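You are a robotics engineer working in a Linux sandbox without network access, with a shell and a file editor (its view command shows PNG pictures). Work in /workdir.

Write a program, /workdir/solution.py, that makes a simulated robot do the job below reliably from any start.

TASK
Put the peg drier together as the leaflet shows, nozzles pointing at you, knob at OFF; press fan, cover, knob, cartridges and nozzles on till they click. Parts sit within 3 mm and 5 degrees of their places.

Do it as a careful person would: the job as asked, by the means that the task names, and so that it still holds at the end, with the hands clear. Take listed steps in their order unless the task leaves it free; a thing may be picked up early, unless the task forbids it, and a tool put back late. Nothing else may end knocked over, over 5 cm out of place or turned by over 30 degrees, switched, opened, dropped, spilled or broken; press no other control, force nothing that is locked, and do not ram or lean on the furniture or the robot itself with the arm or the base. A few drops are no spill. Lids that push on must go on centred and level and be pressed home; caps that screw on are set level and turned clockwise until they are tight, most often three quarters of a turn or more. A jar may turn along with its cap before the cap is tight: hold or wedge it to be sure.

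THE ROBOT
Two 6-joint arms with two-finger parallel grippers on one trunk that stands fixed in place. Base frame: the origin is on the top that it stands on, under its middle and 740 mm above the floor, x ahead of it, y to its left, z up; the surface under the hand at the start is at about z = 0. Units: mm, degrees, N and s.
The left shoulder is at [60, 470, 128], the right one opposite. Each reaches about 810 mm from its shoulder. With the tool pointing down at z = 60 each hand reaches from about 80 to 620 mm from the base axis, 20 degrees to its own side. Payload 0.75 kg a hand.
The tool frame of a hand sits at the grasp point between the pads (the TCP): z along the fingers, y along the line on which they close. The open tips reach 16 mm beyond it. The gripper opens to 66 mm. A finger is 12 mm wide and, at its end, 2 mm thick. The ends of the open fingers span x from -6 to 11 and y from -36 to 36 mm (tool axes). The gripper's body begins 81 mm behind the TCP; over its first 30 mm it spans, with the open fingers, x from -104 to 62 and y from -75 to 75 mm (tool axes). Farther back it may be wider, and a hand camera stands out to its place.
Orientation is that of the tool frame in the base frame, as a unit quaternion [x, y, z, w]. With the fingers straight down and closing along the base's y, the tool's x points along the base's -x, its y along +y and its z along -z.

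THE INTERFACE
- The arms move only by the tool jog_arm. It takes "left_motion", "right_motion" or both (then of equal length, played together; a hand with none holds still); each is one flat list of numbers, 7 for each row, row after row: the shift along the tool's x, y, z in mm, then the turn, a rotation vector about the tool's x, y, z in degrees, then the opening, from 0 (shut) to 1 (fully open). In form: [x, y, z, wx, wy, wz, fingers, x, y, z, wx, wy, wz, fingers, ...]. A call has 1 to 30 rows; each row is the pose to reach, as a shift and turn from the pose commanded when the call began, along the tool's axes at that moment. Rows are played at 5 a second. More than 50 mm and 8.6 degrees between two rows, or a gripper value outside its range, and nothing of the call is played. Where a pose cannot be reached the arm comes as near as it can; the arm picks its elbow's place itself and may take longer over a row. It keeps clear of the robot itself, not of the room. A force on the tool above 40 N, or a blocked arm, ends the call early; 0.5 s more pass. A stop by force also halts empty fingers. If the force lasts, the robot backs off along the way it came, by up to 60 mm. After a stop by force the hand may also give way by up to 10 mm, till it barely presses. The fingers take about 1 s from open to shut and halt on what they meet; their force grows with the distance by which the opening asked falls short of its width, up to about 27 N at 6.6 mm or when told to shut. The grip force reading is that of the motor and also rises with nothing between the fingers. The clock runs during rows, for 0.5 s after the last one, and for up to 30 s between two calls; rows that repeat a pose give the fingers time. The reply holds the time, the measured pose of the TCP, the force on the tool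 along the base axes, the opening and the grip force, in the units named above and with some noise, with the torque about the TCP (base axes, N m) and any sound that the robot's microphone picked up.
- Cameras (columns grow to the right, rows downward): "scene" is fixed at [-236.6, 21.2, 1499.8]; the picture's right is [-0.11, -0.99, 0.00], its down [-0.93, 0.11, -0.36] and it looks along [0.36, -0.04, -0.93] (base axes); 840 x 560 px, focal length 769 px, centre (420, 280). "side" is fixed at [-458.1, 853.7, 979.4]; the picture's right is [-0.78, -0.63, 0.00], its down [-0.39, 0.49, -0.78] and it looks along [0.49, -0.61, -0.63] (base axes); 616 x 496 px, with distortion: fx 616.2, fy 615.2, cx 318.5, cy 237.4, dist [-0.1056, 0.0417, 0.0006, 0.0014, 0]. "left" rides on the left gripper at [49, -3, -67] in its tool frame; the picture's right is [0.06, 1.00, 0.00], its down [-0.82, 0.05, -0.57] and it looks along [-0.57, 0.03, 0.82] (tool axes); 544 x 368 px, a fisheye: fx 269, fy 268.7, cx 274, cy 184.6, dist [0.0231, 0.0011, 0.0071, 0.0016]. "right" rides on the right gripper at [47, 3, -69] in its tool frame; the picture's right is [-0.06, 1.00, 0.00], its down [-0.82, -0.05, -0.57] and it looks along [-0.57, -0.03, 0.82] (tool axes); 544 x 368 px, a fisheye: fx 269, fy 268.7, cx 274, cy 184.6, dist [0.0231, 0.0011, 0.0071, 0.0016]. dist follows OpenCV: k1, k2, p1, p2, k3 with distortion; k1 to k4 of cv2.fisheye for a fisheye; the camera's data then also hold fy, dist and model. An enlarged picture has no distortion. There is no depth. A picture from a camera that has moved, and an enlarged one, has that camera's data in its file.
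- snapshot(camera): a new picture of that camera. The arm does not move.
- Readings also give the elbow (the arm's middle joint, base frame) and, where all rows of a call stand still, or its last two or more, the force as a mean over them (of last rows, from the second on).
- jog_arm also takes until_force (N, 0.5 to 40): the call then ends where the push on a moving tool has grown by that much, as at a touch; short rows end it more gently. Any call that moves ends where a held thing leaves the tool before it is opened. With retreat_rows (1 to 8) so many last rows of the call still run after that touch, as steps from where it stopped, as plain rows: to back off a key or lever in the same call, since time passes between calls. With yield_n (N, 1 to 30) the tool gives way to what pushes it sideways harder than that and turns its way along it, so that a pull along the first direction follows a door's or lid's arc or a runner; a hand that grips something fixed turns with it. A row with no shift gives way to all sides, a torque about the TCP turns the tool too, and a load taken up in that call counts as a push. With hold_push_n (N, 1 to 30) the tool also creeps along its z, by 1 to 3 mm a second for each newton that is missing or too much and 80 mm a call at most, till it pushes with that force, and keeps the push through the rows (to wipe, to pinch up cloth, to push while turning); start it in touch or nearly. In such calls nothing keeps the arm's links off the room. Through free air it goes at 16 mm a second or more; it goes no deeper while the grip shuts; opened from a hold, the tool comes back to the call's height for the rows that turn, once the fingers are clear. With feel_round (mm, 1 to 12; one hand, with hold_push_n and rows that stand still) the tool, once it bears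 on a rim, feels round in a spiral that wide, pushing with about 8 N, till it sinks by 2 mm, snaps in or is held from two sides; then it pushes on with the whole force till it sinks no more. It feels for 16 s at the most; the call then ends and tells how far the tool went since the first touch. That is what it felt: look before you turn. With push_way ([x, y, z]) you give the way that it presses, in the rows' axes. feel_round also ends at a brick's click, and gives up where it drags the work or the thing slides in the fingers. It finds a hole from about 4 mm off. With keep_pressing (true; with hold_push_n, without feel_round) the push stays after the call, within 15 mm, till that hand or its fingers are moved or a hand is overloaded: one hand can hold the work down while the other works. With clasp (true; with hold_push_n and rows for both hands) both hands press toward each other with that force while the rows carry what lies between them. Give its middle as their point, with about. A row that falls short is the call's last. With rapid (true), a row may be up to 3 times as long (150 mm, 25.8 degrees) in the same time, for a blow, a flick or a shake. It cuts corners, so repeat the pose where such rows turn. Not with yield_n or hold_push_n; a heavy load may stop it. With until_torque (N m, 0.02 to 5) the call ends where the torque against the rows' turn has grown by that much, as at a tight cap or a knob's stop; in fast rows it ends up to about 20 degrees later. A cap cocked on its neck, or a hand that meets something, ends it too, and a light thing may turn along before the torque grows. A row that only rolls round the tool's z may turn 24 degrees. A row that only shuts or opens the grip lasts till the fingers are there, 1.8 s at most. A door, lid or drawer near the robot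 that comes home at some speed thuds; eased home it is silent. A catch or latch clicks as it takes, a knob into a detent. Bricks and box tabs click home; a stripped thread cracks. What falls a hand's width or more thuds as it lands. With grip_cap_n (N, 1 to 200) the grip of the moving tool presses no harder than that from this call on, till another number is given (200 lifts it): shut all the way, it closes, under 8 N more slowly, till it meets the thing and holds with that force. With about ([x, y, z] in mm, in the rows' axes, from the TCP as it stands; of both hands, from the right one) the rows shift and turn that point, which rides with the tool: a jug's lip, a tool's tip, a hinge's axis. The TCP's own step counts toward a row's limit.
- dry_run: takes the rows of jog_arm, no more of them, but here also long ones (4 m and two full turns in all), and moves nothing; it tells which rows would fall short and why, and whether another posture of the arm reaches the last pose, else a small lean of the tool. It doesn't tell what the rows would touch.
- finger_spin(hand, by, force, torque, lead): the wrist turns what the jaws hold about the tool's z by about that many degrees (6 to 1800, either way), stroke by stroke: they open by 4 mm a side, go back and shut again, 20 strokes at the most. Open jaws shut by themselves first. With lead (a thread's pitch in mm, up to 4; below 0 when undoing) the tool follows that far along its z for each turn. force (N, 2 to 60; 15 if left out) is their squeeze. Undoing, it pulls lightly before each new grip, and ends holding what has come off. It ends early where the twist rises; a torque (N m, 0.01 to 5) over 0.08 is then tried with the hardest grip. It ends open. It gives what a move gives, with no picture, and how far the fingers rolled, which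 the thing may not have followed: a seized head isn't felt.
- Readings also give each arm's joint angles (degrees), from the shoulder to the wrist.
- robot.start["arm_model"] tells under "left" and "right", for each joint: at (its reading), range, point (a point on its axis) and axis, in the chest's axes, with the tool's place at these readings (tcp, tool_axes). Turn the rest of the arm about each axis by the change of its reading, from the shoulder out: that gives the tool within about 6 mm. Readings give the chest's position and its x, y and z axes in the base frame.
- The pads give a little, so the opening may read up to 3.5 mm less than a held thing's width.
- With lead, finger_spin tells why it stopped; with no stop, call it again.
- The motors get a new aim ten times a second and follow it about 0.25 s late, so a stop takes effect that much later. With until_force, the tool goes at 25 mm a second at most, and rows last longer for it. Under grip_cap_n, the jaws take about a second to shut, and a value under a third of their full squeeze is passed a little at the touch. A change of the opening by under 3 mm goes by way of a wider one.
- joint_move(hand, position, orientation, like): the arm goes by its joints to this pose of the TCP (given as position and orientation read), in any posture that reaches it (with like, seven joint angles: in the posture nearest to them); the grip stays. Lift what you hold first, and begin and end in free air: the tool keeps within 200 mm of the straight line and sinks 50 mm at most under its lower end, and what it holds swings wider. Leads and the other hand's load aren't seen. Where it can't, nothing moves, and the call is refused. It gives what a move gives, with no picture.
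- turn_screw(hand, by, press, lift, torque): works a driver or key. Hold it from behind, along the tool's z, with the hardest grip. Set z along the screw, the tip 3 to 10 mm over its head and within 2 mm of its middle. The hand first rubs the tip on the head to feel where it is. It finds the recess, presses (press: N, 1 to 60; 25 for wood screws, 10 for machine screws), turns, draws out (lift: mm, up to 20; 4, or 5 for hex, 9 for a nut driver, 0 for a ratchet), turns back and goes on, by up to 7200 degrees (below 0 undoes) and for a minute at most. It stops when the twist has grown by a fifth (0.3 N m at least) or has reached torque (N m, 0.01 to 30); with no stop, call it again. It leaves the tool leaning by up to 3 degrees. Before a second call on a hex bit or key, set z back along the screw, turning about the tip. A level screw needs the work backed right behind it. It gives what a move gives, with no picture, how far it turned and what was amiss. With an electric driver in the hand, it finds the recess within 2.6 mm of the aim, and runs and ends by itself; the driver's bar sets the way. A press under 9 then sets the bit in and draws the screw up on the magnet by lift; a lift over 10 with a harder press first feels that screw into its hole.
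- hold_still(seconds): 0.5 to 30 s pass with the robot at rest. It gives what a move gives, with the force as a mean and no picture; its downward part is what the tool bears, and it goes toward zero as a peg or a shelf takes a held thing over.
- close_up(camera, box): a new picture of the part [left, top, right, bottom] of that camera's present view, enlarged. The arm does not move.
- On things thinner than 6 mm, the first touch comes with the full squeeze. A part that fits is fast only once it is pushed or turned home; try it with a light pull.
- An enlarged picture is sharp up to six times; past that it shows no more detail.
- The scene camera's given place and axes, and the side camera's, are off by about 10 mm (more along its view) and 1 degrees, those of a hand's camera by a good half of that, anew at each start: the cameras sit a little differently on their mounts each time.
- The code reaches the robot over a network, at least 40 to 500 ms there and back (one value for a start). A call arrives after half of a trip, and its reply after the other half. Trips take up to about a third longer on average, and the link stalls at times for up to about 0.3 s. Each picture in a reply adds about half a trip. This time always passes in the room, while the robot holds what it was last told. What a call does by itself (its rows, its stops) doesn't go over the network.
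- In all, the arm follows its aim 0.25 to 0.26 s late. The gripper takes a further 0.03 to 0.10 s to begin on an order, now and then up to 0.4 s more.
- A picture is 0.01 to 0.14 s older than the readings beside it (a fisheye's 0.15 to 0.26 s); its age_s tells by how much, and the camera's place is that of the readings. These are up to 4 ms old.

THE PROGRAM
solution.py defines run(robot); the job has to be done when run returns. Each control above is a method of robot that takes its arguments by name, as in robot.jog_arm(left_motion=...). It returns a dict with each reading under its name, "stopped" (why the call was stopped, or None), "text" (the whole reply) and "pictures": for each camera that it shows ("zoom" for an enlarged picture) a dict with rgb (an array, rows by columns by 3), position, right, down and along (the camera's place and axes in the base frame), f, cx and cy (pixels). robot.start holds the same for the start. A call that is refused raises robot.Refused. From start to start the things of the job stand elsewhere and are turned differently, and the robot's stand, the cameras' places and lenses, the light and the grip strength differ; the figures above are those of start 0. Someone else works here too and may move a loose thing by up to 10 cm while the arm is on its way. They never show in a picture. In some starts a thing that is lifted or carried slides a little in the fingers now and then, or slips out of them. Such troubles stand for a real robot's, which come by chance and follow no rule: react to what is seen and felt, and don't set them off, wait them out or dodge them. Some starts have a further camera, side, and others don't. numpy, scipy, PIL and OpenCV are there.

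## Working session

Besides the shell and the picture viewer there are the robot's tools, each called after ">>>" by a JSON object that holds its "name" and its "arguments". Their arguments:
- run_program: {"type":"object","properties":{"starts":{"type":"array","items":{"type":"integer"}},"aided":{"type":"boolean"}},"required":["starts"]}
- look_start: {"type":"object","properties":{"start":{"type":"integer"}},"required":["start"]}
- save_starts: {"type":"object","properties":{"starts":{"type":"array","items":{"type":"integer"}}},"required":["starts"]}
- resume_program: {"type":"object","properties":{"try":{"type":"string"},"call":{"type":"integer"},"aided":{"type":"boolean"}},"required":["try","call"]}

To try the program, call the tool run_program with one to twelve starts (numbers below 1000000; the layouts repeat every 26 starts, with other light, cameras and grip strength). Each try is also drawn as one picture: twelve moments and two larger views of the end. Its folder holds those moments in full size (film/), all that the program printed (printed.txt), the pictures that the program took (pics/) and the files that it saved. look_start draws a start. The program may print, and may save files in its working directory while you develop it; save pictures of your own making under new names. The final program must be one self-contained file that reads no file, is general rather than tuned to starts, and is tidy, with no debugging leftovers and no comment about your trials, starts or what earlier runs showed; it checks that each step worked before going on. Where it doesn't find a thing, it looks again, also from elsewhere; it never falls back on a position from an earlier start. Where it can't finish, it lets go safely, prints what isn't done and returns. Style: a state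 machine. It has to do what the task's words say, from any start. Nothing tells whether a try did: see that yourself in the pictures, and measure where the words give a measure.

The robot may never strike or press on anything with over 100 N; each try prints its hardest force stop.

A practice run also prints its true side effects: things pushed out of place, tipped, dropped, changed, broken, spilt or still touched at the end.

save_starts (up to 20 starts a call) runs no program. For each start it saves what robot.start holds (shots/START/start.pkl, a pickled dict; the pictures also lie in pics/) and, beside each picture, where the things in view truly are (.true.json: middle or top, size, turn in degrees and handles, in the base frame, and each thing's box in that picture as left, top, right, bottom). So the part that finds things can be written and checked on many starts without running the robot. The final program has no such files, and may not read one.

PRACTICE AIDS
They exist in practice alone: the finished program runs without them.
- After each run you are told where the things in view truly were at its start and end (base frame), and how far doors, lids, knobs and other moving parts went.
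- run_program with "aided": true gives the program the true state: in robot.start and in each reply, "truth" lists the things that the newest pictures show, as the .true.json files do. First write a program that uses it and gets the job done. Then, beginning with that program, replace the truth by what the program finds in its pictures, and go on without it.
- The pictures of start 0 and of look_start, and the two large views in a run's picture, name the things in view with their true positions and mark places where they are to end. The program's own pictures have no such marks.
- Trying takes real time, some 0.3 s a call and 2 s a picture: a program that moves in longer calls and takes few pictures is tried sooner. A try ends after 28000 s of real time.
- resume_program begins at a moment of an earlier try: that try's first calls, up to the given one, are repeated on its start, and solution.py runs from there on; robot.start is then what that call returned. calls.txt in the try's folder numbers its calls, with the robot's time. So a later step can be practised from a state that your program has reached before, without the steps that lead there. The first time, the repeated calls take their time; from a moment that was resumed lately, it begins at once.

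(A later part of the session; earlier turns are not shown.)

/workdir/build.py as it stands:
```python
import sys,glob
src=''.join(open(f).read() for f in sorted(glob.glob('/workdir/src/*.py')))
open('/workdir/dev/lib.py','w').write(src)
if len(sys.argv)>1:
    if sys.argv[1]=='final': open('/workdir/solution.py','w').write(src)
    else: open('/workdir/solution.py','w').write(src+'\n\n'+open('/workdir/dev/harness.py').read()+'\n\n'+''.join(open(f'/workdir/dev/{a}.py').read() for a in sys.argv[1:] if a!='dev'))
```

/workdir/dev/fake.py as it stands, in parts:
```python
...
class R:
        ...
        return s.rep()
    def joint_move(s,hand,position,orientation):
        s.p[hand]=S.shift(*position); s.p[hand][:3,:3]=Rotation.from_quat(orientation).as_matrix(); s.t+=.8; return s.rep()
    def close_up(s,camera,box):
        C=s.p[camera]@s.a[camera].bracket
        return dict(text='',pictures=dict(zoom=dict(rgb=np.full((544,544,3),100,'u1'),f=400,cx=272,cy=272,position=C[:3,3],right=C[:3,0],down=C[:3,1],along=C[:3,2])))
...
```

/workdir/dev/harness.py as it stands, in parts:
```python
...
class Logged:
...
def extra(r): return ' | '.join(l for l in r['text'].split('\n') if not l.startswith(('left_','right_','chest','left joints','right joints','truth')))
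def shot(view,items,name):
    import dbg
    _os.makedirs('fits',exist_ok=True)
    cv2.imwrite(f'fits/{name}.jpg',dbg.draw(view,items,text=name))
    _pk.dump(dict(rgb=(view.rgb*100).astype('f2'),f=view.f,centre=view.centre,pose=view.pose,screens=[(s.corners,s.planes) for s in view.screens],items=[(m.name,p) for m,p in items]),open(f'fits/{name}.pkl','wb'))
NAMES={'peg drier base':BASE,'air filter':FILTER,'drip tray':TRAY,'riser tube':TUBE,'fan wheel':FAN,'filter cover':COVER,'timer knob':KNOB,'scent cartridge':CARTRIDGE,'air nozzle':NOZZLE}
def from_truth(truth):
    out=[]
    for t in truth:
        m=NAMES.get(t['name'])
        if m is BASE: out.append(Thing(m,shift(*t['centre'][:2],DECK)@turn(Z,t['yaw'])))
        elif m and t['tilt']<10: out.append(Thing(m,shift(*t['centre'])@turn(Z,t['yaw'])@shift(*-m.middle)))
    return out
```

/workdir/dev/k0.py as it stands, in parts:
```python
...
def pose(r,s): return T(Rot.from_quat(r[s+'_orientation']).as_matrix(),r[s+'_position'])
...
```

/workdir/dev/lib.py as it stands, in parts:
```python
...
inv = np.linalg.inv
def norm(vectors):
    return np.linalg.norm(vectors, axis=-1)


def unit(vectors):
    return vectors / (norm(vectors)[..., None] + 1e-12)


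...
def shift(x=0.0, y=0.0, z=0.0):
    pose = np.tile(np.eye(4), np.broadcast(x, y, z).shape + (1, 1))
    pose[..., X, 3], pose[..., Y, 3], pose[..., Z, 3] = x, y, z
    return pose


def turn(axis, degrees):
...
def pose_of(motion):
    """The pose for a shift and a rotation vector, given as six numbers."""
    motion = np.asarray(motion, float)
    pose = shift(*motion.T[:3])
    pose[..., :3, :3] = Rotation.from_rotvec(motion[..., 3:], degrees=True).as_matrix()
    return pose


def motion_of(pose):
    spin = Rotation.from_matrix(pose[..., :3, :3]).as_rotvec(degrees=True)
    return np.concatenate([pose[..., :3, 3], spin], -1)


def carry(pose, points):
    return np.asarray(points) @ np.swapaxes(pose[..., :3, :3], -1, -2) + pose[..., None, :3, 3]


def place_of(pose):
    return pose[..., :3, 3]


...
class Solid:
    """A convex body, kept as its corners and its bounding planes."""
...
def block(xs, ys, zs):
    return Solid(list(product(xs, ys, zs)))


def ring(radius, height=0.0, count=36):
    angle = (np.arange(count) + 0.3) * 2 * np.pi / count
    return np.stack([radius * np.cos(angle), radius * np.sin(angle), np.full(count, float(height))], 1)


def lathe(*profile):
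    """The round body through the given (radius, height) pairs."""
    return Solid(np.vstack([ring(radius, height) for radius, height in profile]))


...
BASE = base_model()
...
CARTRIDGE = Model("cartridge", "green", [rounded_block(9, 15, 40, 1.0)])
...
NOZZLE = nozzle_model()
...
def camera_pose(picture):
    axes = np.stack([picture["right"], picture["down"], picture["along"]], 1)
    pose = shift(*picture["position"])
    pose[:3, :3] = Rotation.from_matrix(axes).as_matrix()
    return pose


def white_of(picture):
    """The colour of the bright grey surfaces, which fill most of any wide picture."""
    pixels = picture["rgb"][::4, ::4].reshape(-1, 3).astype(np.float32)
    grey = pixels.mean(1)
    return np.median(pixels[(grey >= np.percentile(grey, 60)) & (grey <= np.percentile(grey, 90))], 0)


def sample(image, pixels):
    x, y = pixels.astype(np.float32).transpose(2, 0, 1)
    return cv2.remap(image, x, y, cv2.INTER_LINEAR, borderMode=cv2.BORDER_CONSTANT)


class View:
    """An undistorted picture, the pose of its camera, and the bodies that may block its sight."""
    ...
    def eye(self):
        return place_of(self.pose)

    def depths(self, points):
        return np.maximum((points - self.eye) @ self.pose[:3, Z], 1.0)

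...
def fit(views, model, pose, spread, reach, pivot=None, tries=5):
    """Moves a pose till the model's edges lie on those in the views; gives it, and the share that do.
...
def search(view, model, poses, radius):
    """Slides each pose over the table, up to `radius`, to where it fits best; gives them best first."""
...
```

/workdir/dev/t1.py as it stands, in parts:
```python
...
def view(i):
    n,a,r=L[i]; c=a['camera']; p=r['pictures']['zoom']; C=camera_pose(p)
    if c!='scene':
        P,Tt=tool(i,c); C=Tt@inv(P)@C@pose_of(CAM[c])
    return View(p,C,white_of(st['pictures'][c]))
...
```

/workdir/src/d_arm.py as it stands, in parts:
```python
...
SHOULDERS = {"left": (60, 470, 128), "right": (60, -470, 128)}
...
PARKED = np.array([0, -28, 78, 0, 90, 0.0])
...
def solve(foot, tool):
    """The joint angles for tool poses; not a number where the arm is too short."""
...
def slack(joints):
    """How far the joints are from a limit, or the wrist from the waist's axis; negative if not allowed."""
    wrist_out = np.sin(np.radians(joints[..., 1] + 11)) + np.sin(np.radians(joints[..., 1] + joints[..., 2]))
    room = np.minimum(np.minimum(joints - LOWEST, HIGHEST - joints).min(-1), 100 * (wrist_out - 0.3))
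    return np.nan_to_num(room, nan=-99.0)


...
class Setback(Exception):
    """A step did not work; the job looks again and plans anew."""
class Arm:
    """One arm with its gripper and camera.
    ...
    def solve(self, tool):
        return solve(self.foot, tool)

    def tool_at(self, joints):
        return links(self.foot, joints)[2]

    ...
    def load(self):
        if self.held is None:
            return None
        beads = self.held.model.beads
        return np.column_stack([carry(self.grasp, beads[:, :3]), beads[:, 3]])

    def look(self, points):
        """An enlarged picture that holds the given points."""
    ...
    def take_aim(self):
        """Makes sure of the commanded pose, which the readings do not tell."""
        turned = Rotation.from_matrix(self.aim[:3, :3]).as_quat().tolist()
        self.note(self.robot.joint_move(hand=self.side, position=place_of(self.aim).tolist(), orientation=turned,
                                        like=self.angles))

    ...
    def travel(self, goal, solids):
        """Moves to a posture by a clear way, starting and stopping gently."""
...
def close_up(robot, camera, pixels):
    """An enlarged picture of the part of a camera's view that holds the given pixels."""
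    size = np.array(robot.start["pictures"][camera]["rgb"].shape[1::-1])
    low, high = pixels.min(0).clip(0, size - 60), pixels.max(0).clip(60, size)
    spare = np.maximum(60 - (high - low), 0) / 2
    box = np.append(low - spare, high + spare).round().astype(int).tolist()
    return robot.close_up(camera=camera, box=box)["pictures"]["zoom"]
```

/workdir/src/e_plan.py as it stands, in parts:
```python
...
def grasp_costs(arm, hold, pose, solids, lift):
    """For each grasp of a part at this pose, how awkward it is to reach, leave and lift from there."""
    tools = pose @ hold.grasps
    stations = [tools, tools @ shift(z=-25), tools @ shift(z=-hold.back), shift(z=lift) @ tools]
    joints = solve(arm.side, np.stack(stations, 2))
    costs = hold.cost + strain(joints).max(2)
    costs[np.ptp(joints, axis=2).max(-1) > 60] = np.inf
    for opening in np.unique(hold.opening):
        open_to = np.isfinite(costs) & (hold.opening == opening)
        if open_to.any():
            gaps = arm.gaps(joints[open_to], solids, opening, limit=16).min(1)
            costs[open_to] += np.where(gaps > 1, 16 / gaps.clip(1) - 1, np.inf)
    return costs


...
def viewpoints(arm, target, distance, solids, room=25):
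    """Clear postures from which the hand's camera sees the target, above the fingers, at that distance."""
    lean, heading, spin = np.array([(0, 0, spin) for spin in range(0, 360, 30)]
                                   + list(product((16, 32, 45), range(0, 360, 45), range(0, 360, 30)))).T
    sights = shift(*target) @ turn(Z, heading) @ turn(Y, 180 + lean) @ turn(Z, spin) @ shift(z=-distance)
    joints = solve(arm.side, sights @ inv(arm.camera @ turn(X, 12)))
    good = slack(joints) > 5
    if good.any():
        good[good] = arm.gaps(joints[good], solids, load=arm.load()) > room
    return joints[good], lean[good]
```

View /workdir/v/a.png

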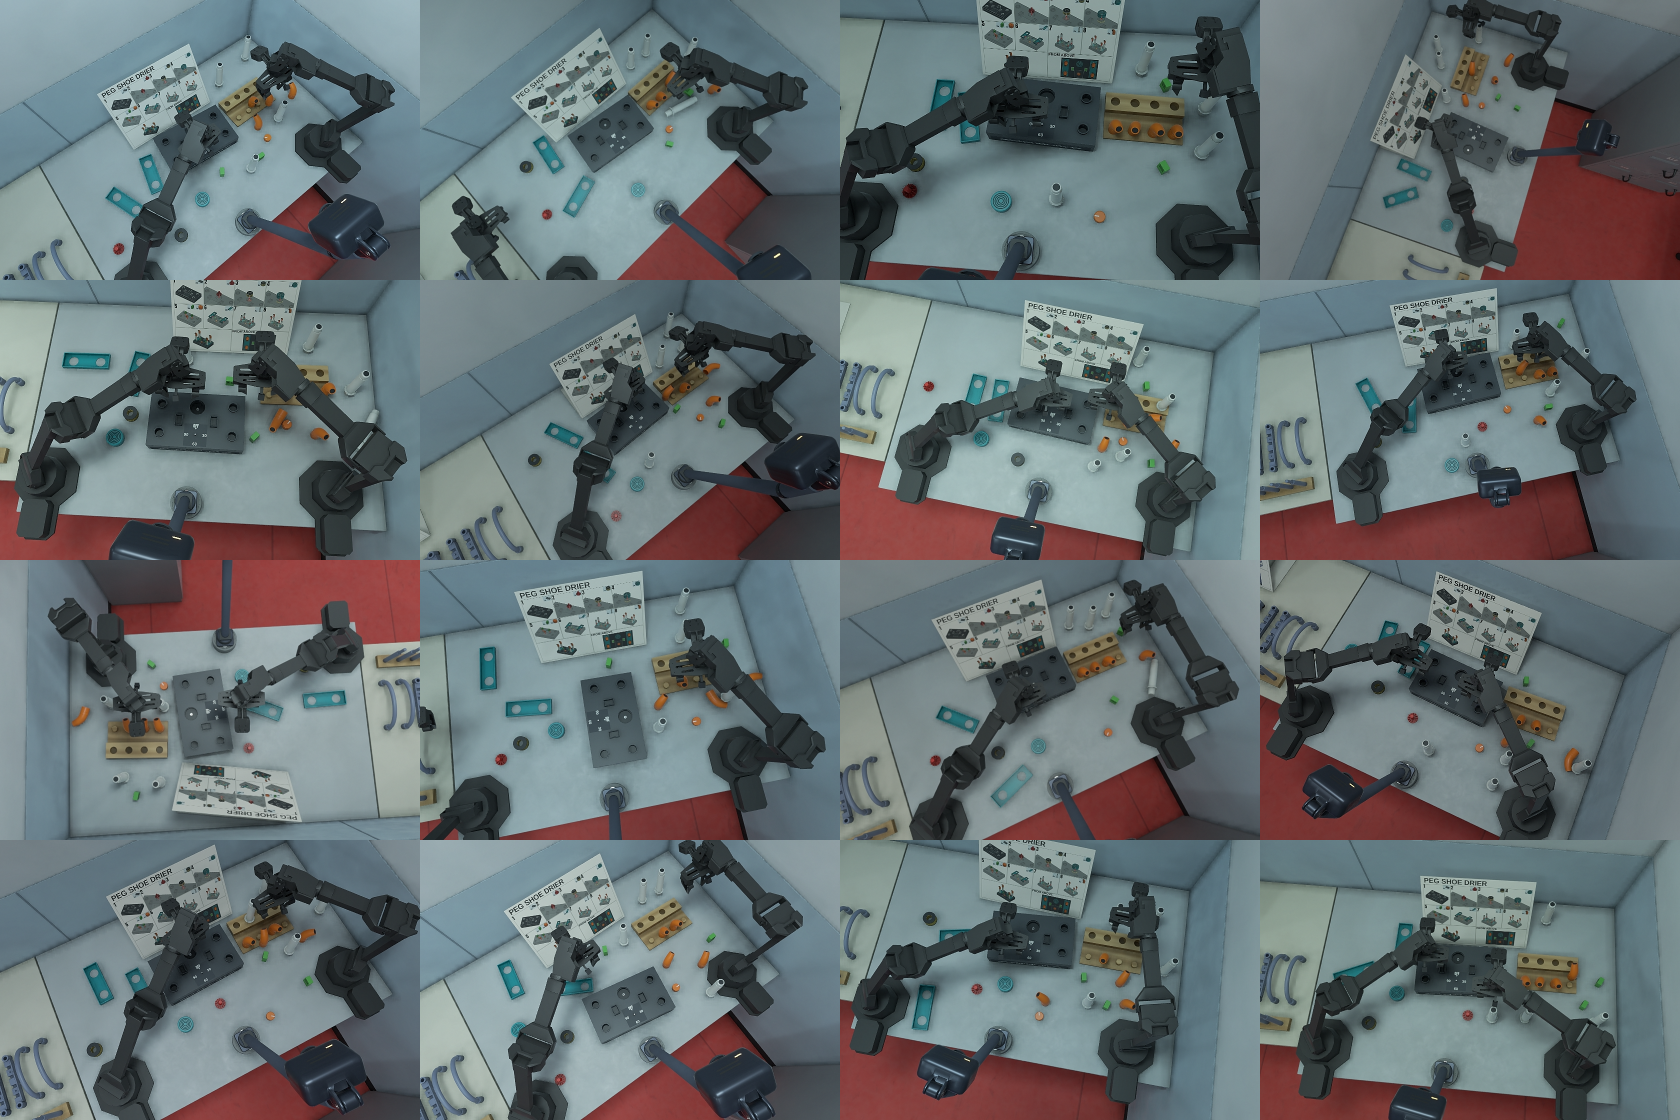

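```bash
cd /workdir && git init -q 2>/dev/null; printf 'runs\nshots\nv\n*.pkl\n__pycache__\nstart0\npics\n' > .gitignore; git add -A >/dev/null 2>&1; git -c user.name=a -c user.email=a@b commit -qm wip; 
python - <<'EOF'
import re
s=open('/workdir/src/e_plan.py').read()
s=s.replace("joints = solve(arm.side, np.stack(stations, 2))","joints = arm.solve(np.stack(stations, 2))").replace("joints = solve(arm.side, sights @","joints = arm.solve(sights @")
open('/workdir/src/e_plan.py','w').write(s)
EOF
cat > src/f_calibration.py <<'EOF'


# ---------------------------------------------------------------- calibration against the base

def calibration_postures(arm, target, solids, count=7):
    """Postures that see the target and differ from one another as much as they can."""
    options = np.vstack([viewpoints(arm, target, distance, solids, 29)[0] for distance in (260, 320)])
    options = options[(slack(options) > 12) & (np.abs(options[:, 3]) < 70)]
    if len(options) < count:
        raise Setback(f"the {arm.side} arm cannot look at the base")
    chosen = [np.median(options, 0)]
    for _ in range(count):
        chosen += [options[norm((options[:, None] - np.array(chosen)) * [2, 2, 1, 1, 1.5, 0.5]).min(1).argmax()]]
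    return sorted(chosen[1:], key=lambda joints: joints[5])


def adjust(sightings, base):
    """Corrects the arms and the base's pose till the sightings agree; gives the misfit of each in mm.

    `sightings` holds for each arm a list of its joint readings, each with the base's pose as the camera saw it.
    """
    start = base.pose

    def misfits(values):
        base.pose, errors = start @ shift(*values[:2]) @ turn(Z, values[2]), []
        for (arm, seen), (offsets, mount, foot) in zip(sightings.items(), values[3:].reshape(-1, 3, 6)):
            arm.offsets, arm.mount, arm.foot = offsets, pose_of(mount), arm.nominal @ pose_of(foot)
            joints, poses = map(np.array, zip(*seen))
            errors += [motion_of(inv(base.pose) @ arm.tool_at(joints + offsets) @ arm.camera @ poses)]
        return np.vstack(errors) * [1, 1, 1, 3.5, 3.5, 3.5]

    spread = np.array([40, 40, 6] + [2, 2, 2, 2, 2, 2, 5, 5, 7, 0.6, 0.6, 0.6, 4, 4, 2, 0.3, 0.3, 0.01] * len(sightings))
    best = least_squares(lambda values: np.append(misfits(values) / 0.35, values / spread), np.zeros(len(spread)),
                         loss="soft_l1", x_scale=spread, max_nfev=25)
    return norm(misfits(best.x))
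EOF
python - <<'EOF'
s=open('/workdir/src/d_arm.py').read()
s+='''

def scene_view(robot, scale=0.8):
    """Enlarged pictures of the table from the scene camera, joined into one that looks straight down."""
    wide = robot.start["pictures"]["scene"]
    camera = View(wide, camera_pose(wide), white_of(wide))
    space = block((-130, 780), (-680, 640), (0, 170)).corners
    ground = np.array([camera.eye + (corner - camera.eye) * camera.eye[Z] / (camera.eye - corner)[Z] for corner in space])
    left, far, size = ground[:, Y].max(), ground[:, X].max(), (np.ptp(ground, axis=0)[[Y, X]] / scale).astype(int)
    grid = np.mgrid[:size[1], :size[0]].astype(np.float32) * scale
    spots = camera.pixels(np.dstack([far - grid[0], left - grid[1], 0 * grid[0]]))
    pixels = camera.pixels(space).clip(0, camera.size)
    zoom = np.clip(camera.depths(np.array([300, 0, 0])) / camera.f / scale, 1.5, 3.5)
    counts = np.ceil(np.ptp(pixels, axis=0) / camera.size * zoom - 0.2).astype(int)
    cuts = [np.linspace(low, high, count + 1) for low, high, count in zip(pixels.min(0), pixels.max(0), counts)]
    rgb = sample(wide["rgb"], spots) * 0
    for (x0, x1), (y0, y1) in product(*(zip(cut, cut[1:]) for cut in cuts)):
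        inside = cv2.inRange(spots, (x0 - 0.5, y0 - 0.5), (x1 - 0.5, y1 - 0.5)) > 0
        if inside.mean() > 0.002:
            tile = close_up(robot, "scene", np.array([(x0 - 3, y0 - 3), (x1 + 3, y1 + 3)]))
            within = (spots[inside] - camera.centre) * tile["f"] / camera.f + [tile["cx"] - 0.5, tile["cy"] - 0.5]
            full = np.zeros_like(spots)
            full[inside] = within
            rgb[inside] = sample(tile["rgb"], full)[inside]
    picture = {"rgb": rgb, "f": camera.eye[Z] / scale,
               "cx": (left - camera.eye[Y]) / scale + 0.5, "cy": (far - camera.eye[X]) / scale + 0.5}
    return View(picture, shift(*camera.eye) @ turn(Z, -90) @ turn(X, 180), white_of(wide))
'''
open('/workdir/src/d_arm.py','w').write(s)
s=open('/workdir/dev/harness.py').read()
s=s.replace("def shot(view,items,name):","def pack(view): return dict(rgb=(view.rgb*100).astype('f2'),f=view.f,centre=view.centre,pose=view.pose,screens=[(s.corners,s.planes) for s in view.screens])\ndef shot(view,items,name):")
s=s.replace("_pk.dump(dict(rgb=(view.rgb*100).astype('f2'),f=view.f,centre=view.centre,pose=view.pose,screens=[(s.corners,s.planes) for s in view.screens],items=","_pk.dump(dict(pack(view),items=")
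open('/workdir/dev/harness.py','w').write(s)
s=open('/workdir/dev/dbg.py').read()
s+='''
def unpack(f):
    d=pickle.load(open(f,'rb')) if isinstance(f,str) else f; v=View.__new__(View); v.rgb=d['rgb'].astype('f4')/100; v.f,v.centre,v.pose=d['f'],d['centre'],d['pose']
    v.size=np.array(v.rgb.shape[1::-1]); v.channels={}; v.screens=[Solid(*s) for s in d['screens']]; v.items=d.get('items'); return v
def image(v): return (v.rgb*150).clip(0,255).astype('u1')[...,::-1].copy()
'''
open('/workdir/dev/dbg.py','w').write(s)
EOF
cat > dev/x4.py <<'EOF'
ROOM=[block((-300,900),(-900,1500),(-50,170)),block((690,900),(-900,1500),(0,1200)),block((-300,900),(-900,-597),(0,1200)),
      Solid([(x,y,z) for x,z in ((495,0),(720,0),(720,285),(650,285)) for y in (-260,230)]),
      lathe((30,0),(30,620)),block((-200,60),(-105,105),(590,760))]
def run(robot):
    r=Logged(robot); arms=[Arm(r,h) for h in SHOULDERS]; th=from_truth(r.truth); base=[t for t in th if t.model is BASE][0]; k=[0]; truth0=r.truth
    def solids(arm): return ROOM+[x for a in arms if a is not arm for x in a.solids()]
    def save(v,name,items=[]): k[0]+=1; shot(v,items,f'{k[0]:03d}_{name}')
    for a in arms: a.take_aim()
    for a in arms: a.travel(PARKED,solids(a))
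    v=scene_view(r); v.screens=[x for a in arms for x in a.solids()]; save(v,'scene0')
    sightings={}
    for arm in arms:
        for i,q in enumerate(calibration_postures(arm,place_of(base.pose),solids(arm))):
            arm.travel(q,solids(arm)); v=arm.look(carry(base.pose,BASE.corners)); first=len(sightings.get(arm,()))<2
            g=search(v,BASE,base.pose@turn(Z,np.arange(-10,11,2.)),70 if first else 30)[0]
            P,a=fit([v],BASE,g,[20,20,20,5,5,5],10,tries=10); save(v,'cal',[(BASE,P)])
            if a>.7: sightings.setdefault(arm,[]).append((arm.joints-arm.offsets,inv(v.pose)@P)); e=adjust(sightings,base)
            else: print('weak',k[0],round(a,2))
        arm.travel(PARKED,solids(arm))
    print('misfit',e)
    v=scene_view(r); v.screens=[x for a in arms for x in a.solids()]; save(v,'scene1',[(BASE,base.pose)])
    _pk.dump(dict(base=base.pose,truth0=truth0,truth=r.truth,sightings={a.side:s for a,s in sightings.items()},cal={a.side:(a.offsets,a.mount,a.foot,a.bracket) for a in arms}),open('cal.pkl','wb'))
    for arm,sg in zip(arms,(1,-1)):
        for p in ((180,250),(500,420)):
            p=np.array([p[0],p[1]*sg,0.]); qs,lean=viewpoints(arm,p,400,solids(arm))
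            if len(qs):
                arm.travel(qs[(lean+norm(qs-arm.joints)*.1).argmin()],solids(arm)); save(arm.look(p+ring(230)),'sweep')
    arm=arms[1]
    if robot.start['pictures']['scene']['f']>600:
      for m,dist in ((NOZZLE,230),(CARTRIDGE,260)):
        ts=[t for t in th if t.model is m]
        if ts:
            t=min(ts,key=lambda t:norm(t.middle-[300,-300,0])); qs,lean=viewpoints(arm,t.middle,dist+50,solids(arm),5); C=unit(place_of(arm.tool_at(qs)@arm.camera)-t.middle); ch=[np.array([0,0,1.])]
            for i in range(4 if m is NOZZLE else 2):
                if len(qs): j=(norm(C[:,None]-np.array(ch)).min(1)-.0005*norm(qs-arm.joints)).argmax(); ch.append(C[j]); arm.travel(qs[j],solids(arm)); save(arm.look(t.middle+62*np.vstack([np.eye(3),-np.eye(3)])),m.name,[(m,t.pose)])
EOF
python - <<'EOF'
s=open('/workdir/dev/fake.py').read()
s=s.replace("def joint_move(s,hand,position,orientation):","def joint_move(s,hand,position,orientation,like=None):")
s=s.replace("        C=s.p[camera]","        if camera=='scene': s.t+=1; return dict(text='',pictures=dict(zoom=s.start['pictures']['scene']))\n        C=s.p[camera]")
open('/workdir/dev/fake.py','w').write(s)
EOF
export OMP_NUM_THREADS=1; python build.py x4; time python dev/fake.py 2; python dev/fake.py 16; python dev/fake.py 11
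```

```text
misfit [0. 0. 0. 0. 0. 0. 0. 0. 0. 0. 0. 0. 0. 0.]
sim time 133.29999999999998
misfit [0. 0. 0. 0. 0. 0. 0. 0. 0. 0. 0. 0. 0. 0.]
sim time 106.39999999999999
misfit [0. 0. 0. 0. 0. 0. 0. 0. 0. 0. 0. 0. 0. 0.]
sim time 121.19999999999999bash: git: command not found

real	0m2.779s
user	0m2.324s
sys	0m0.431s
```

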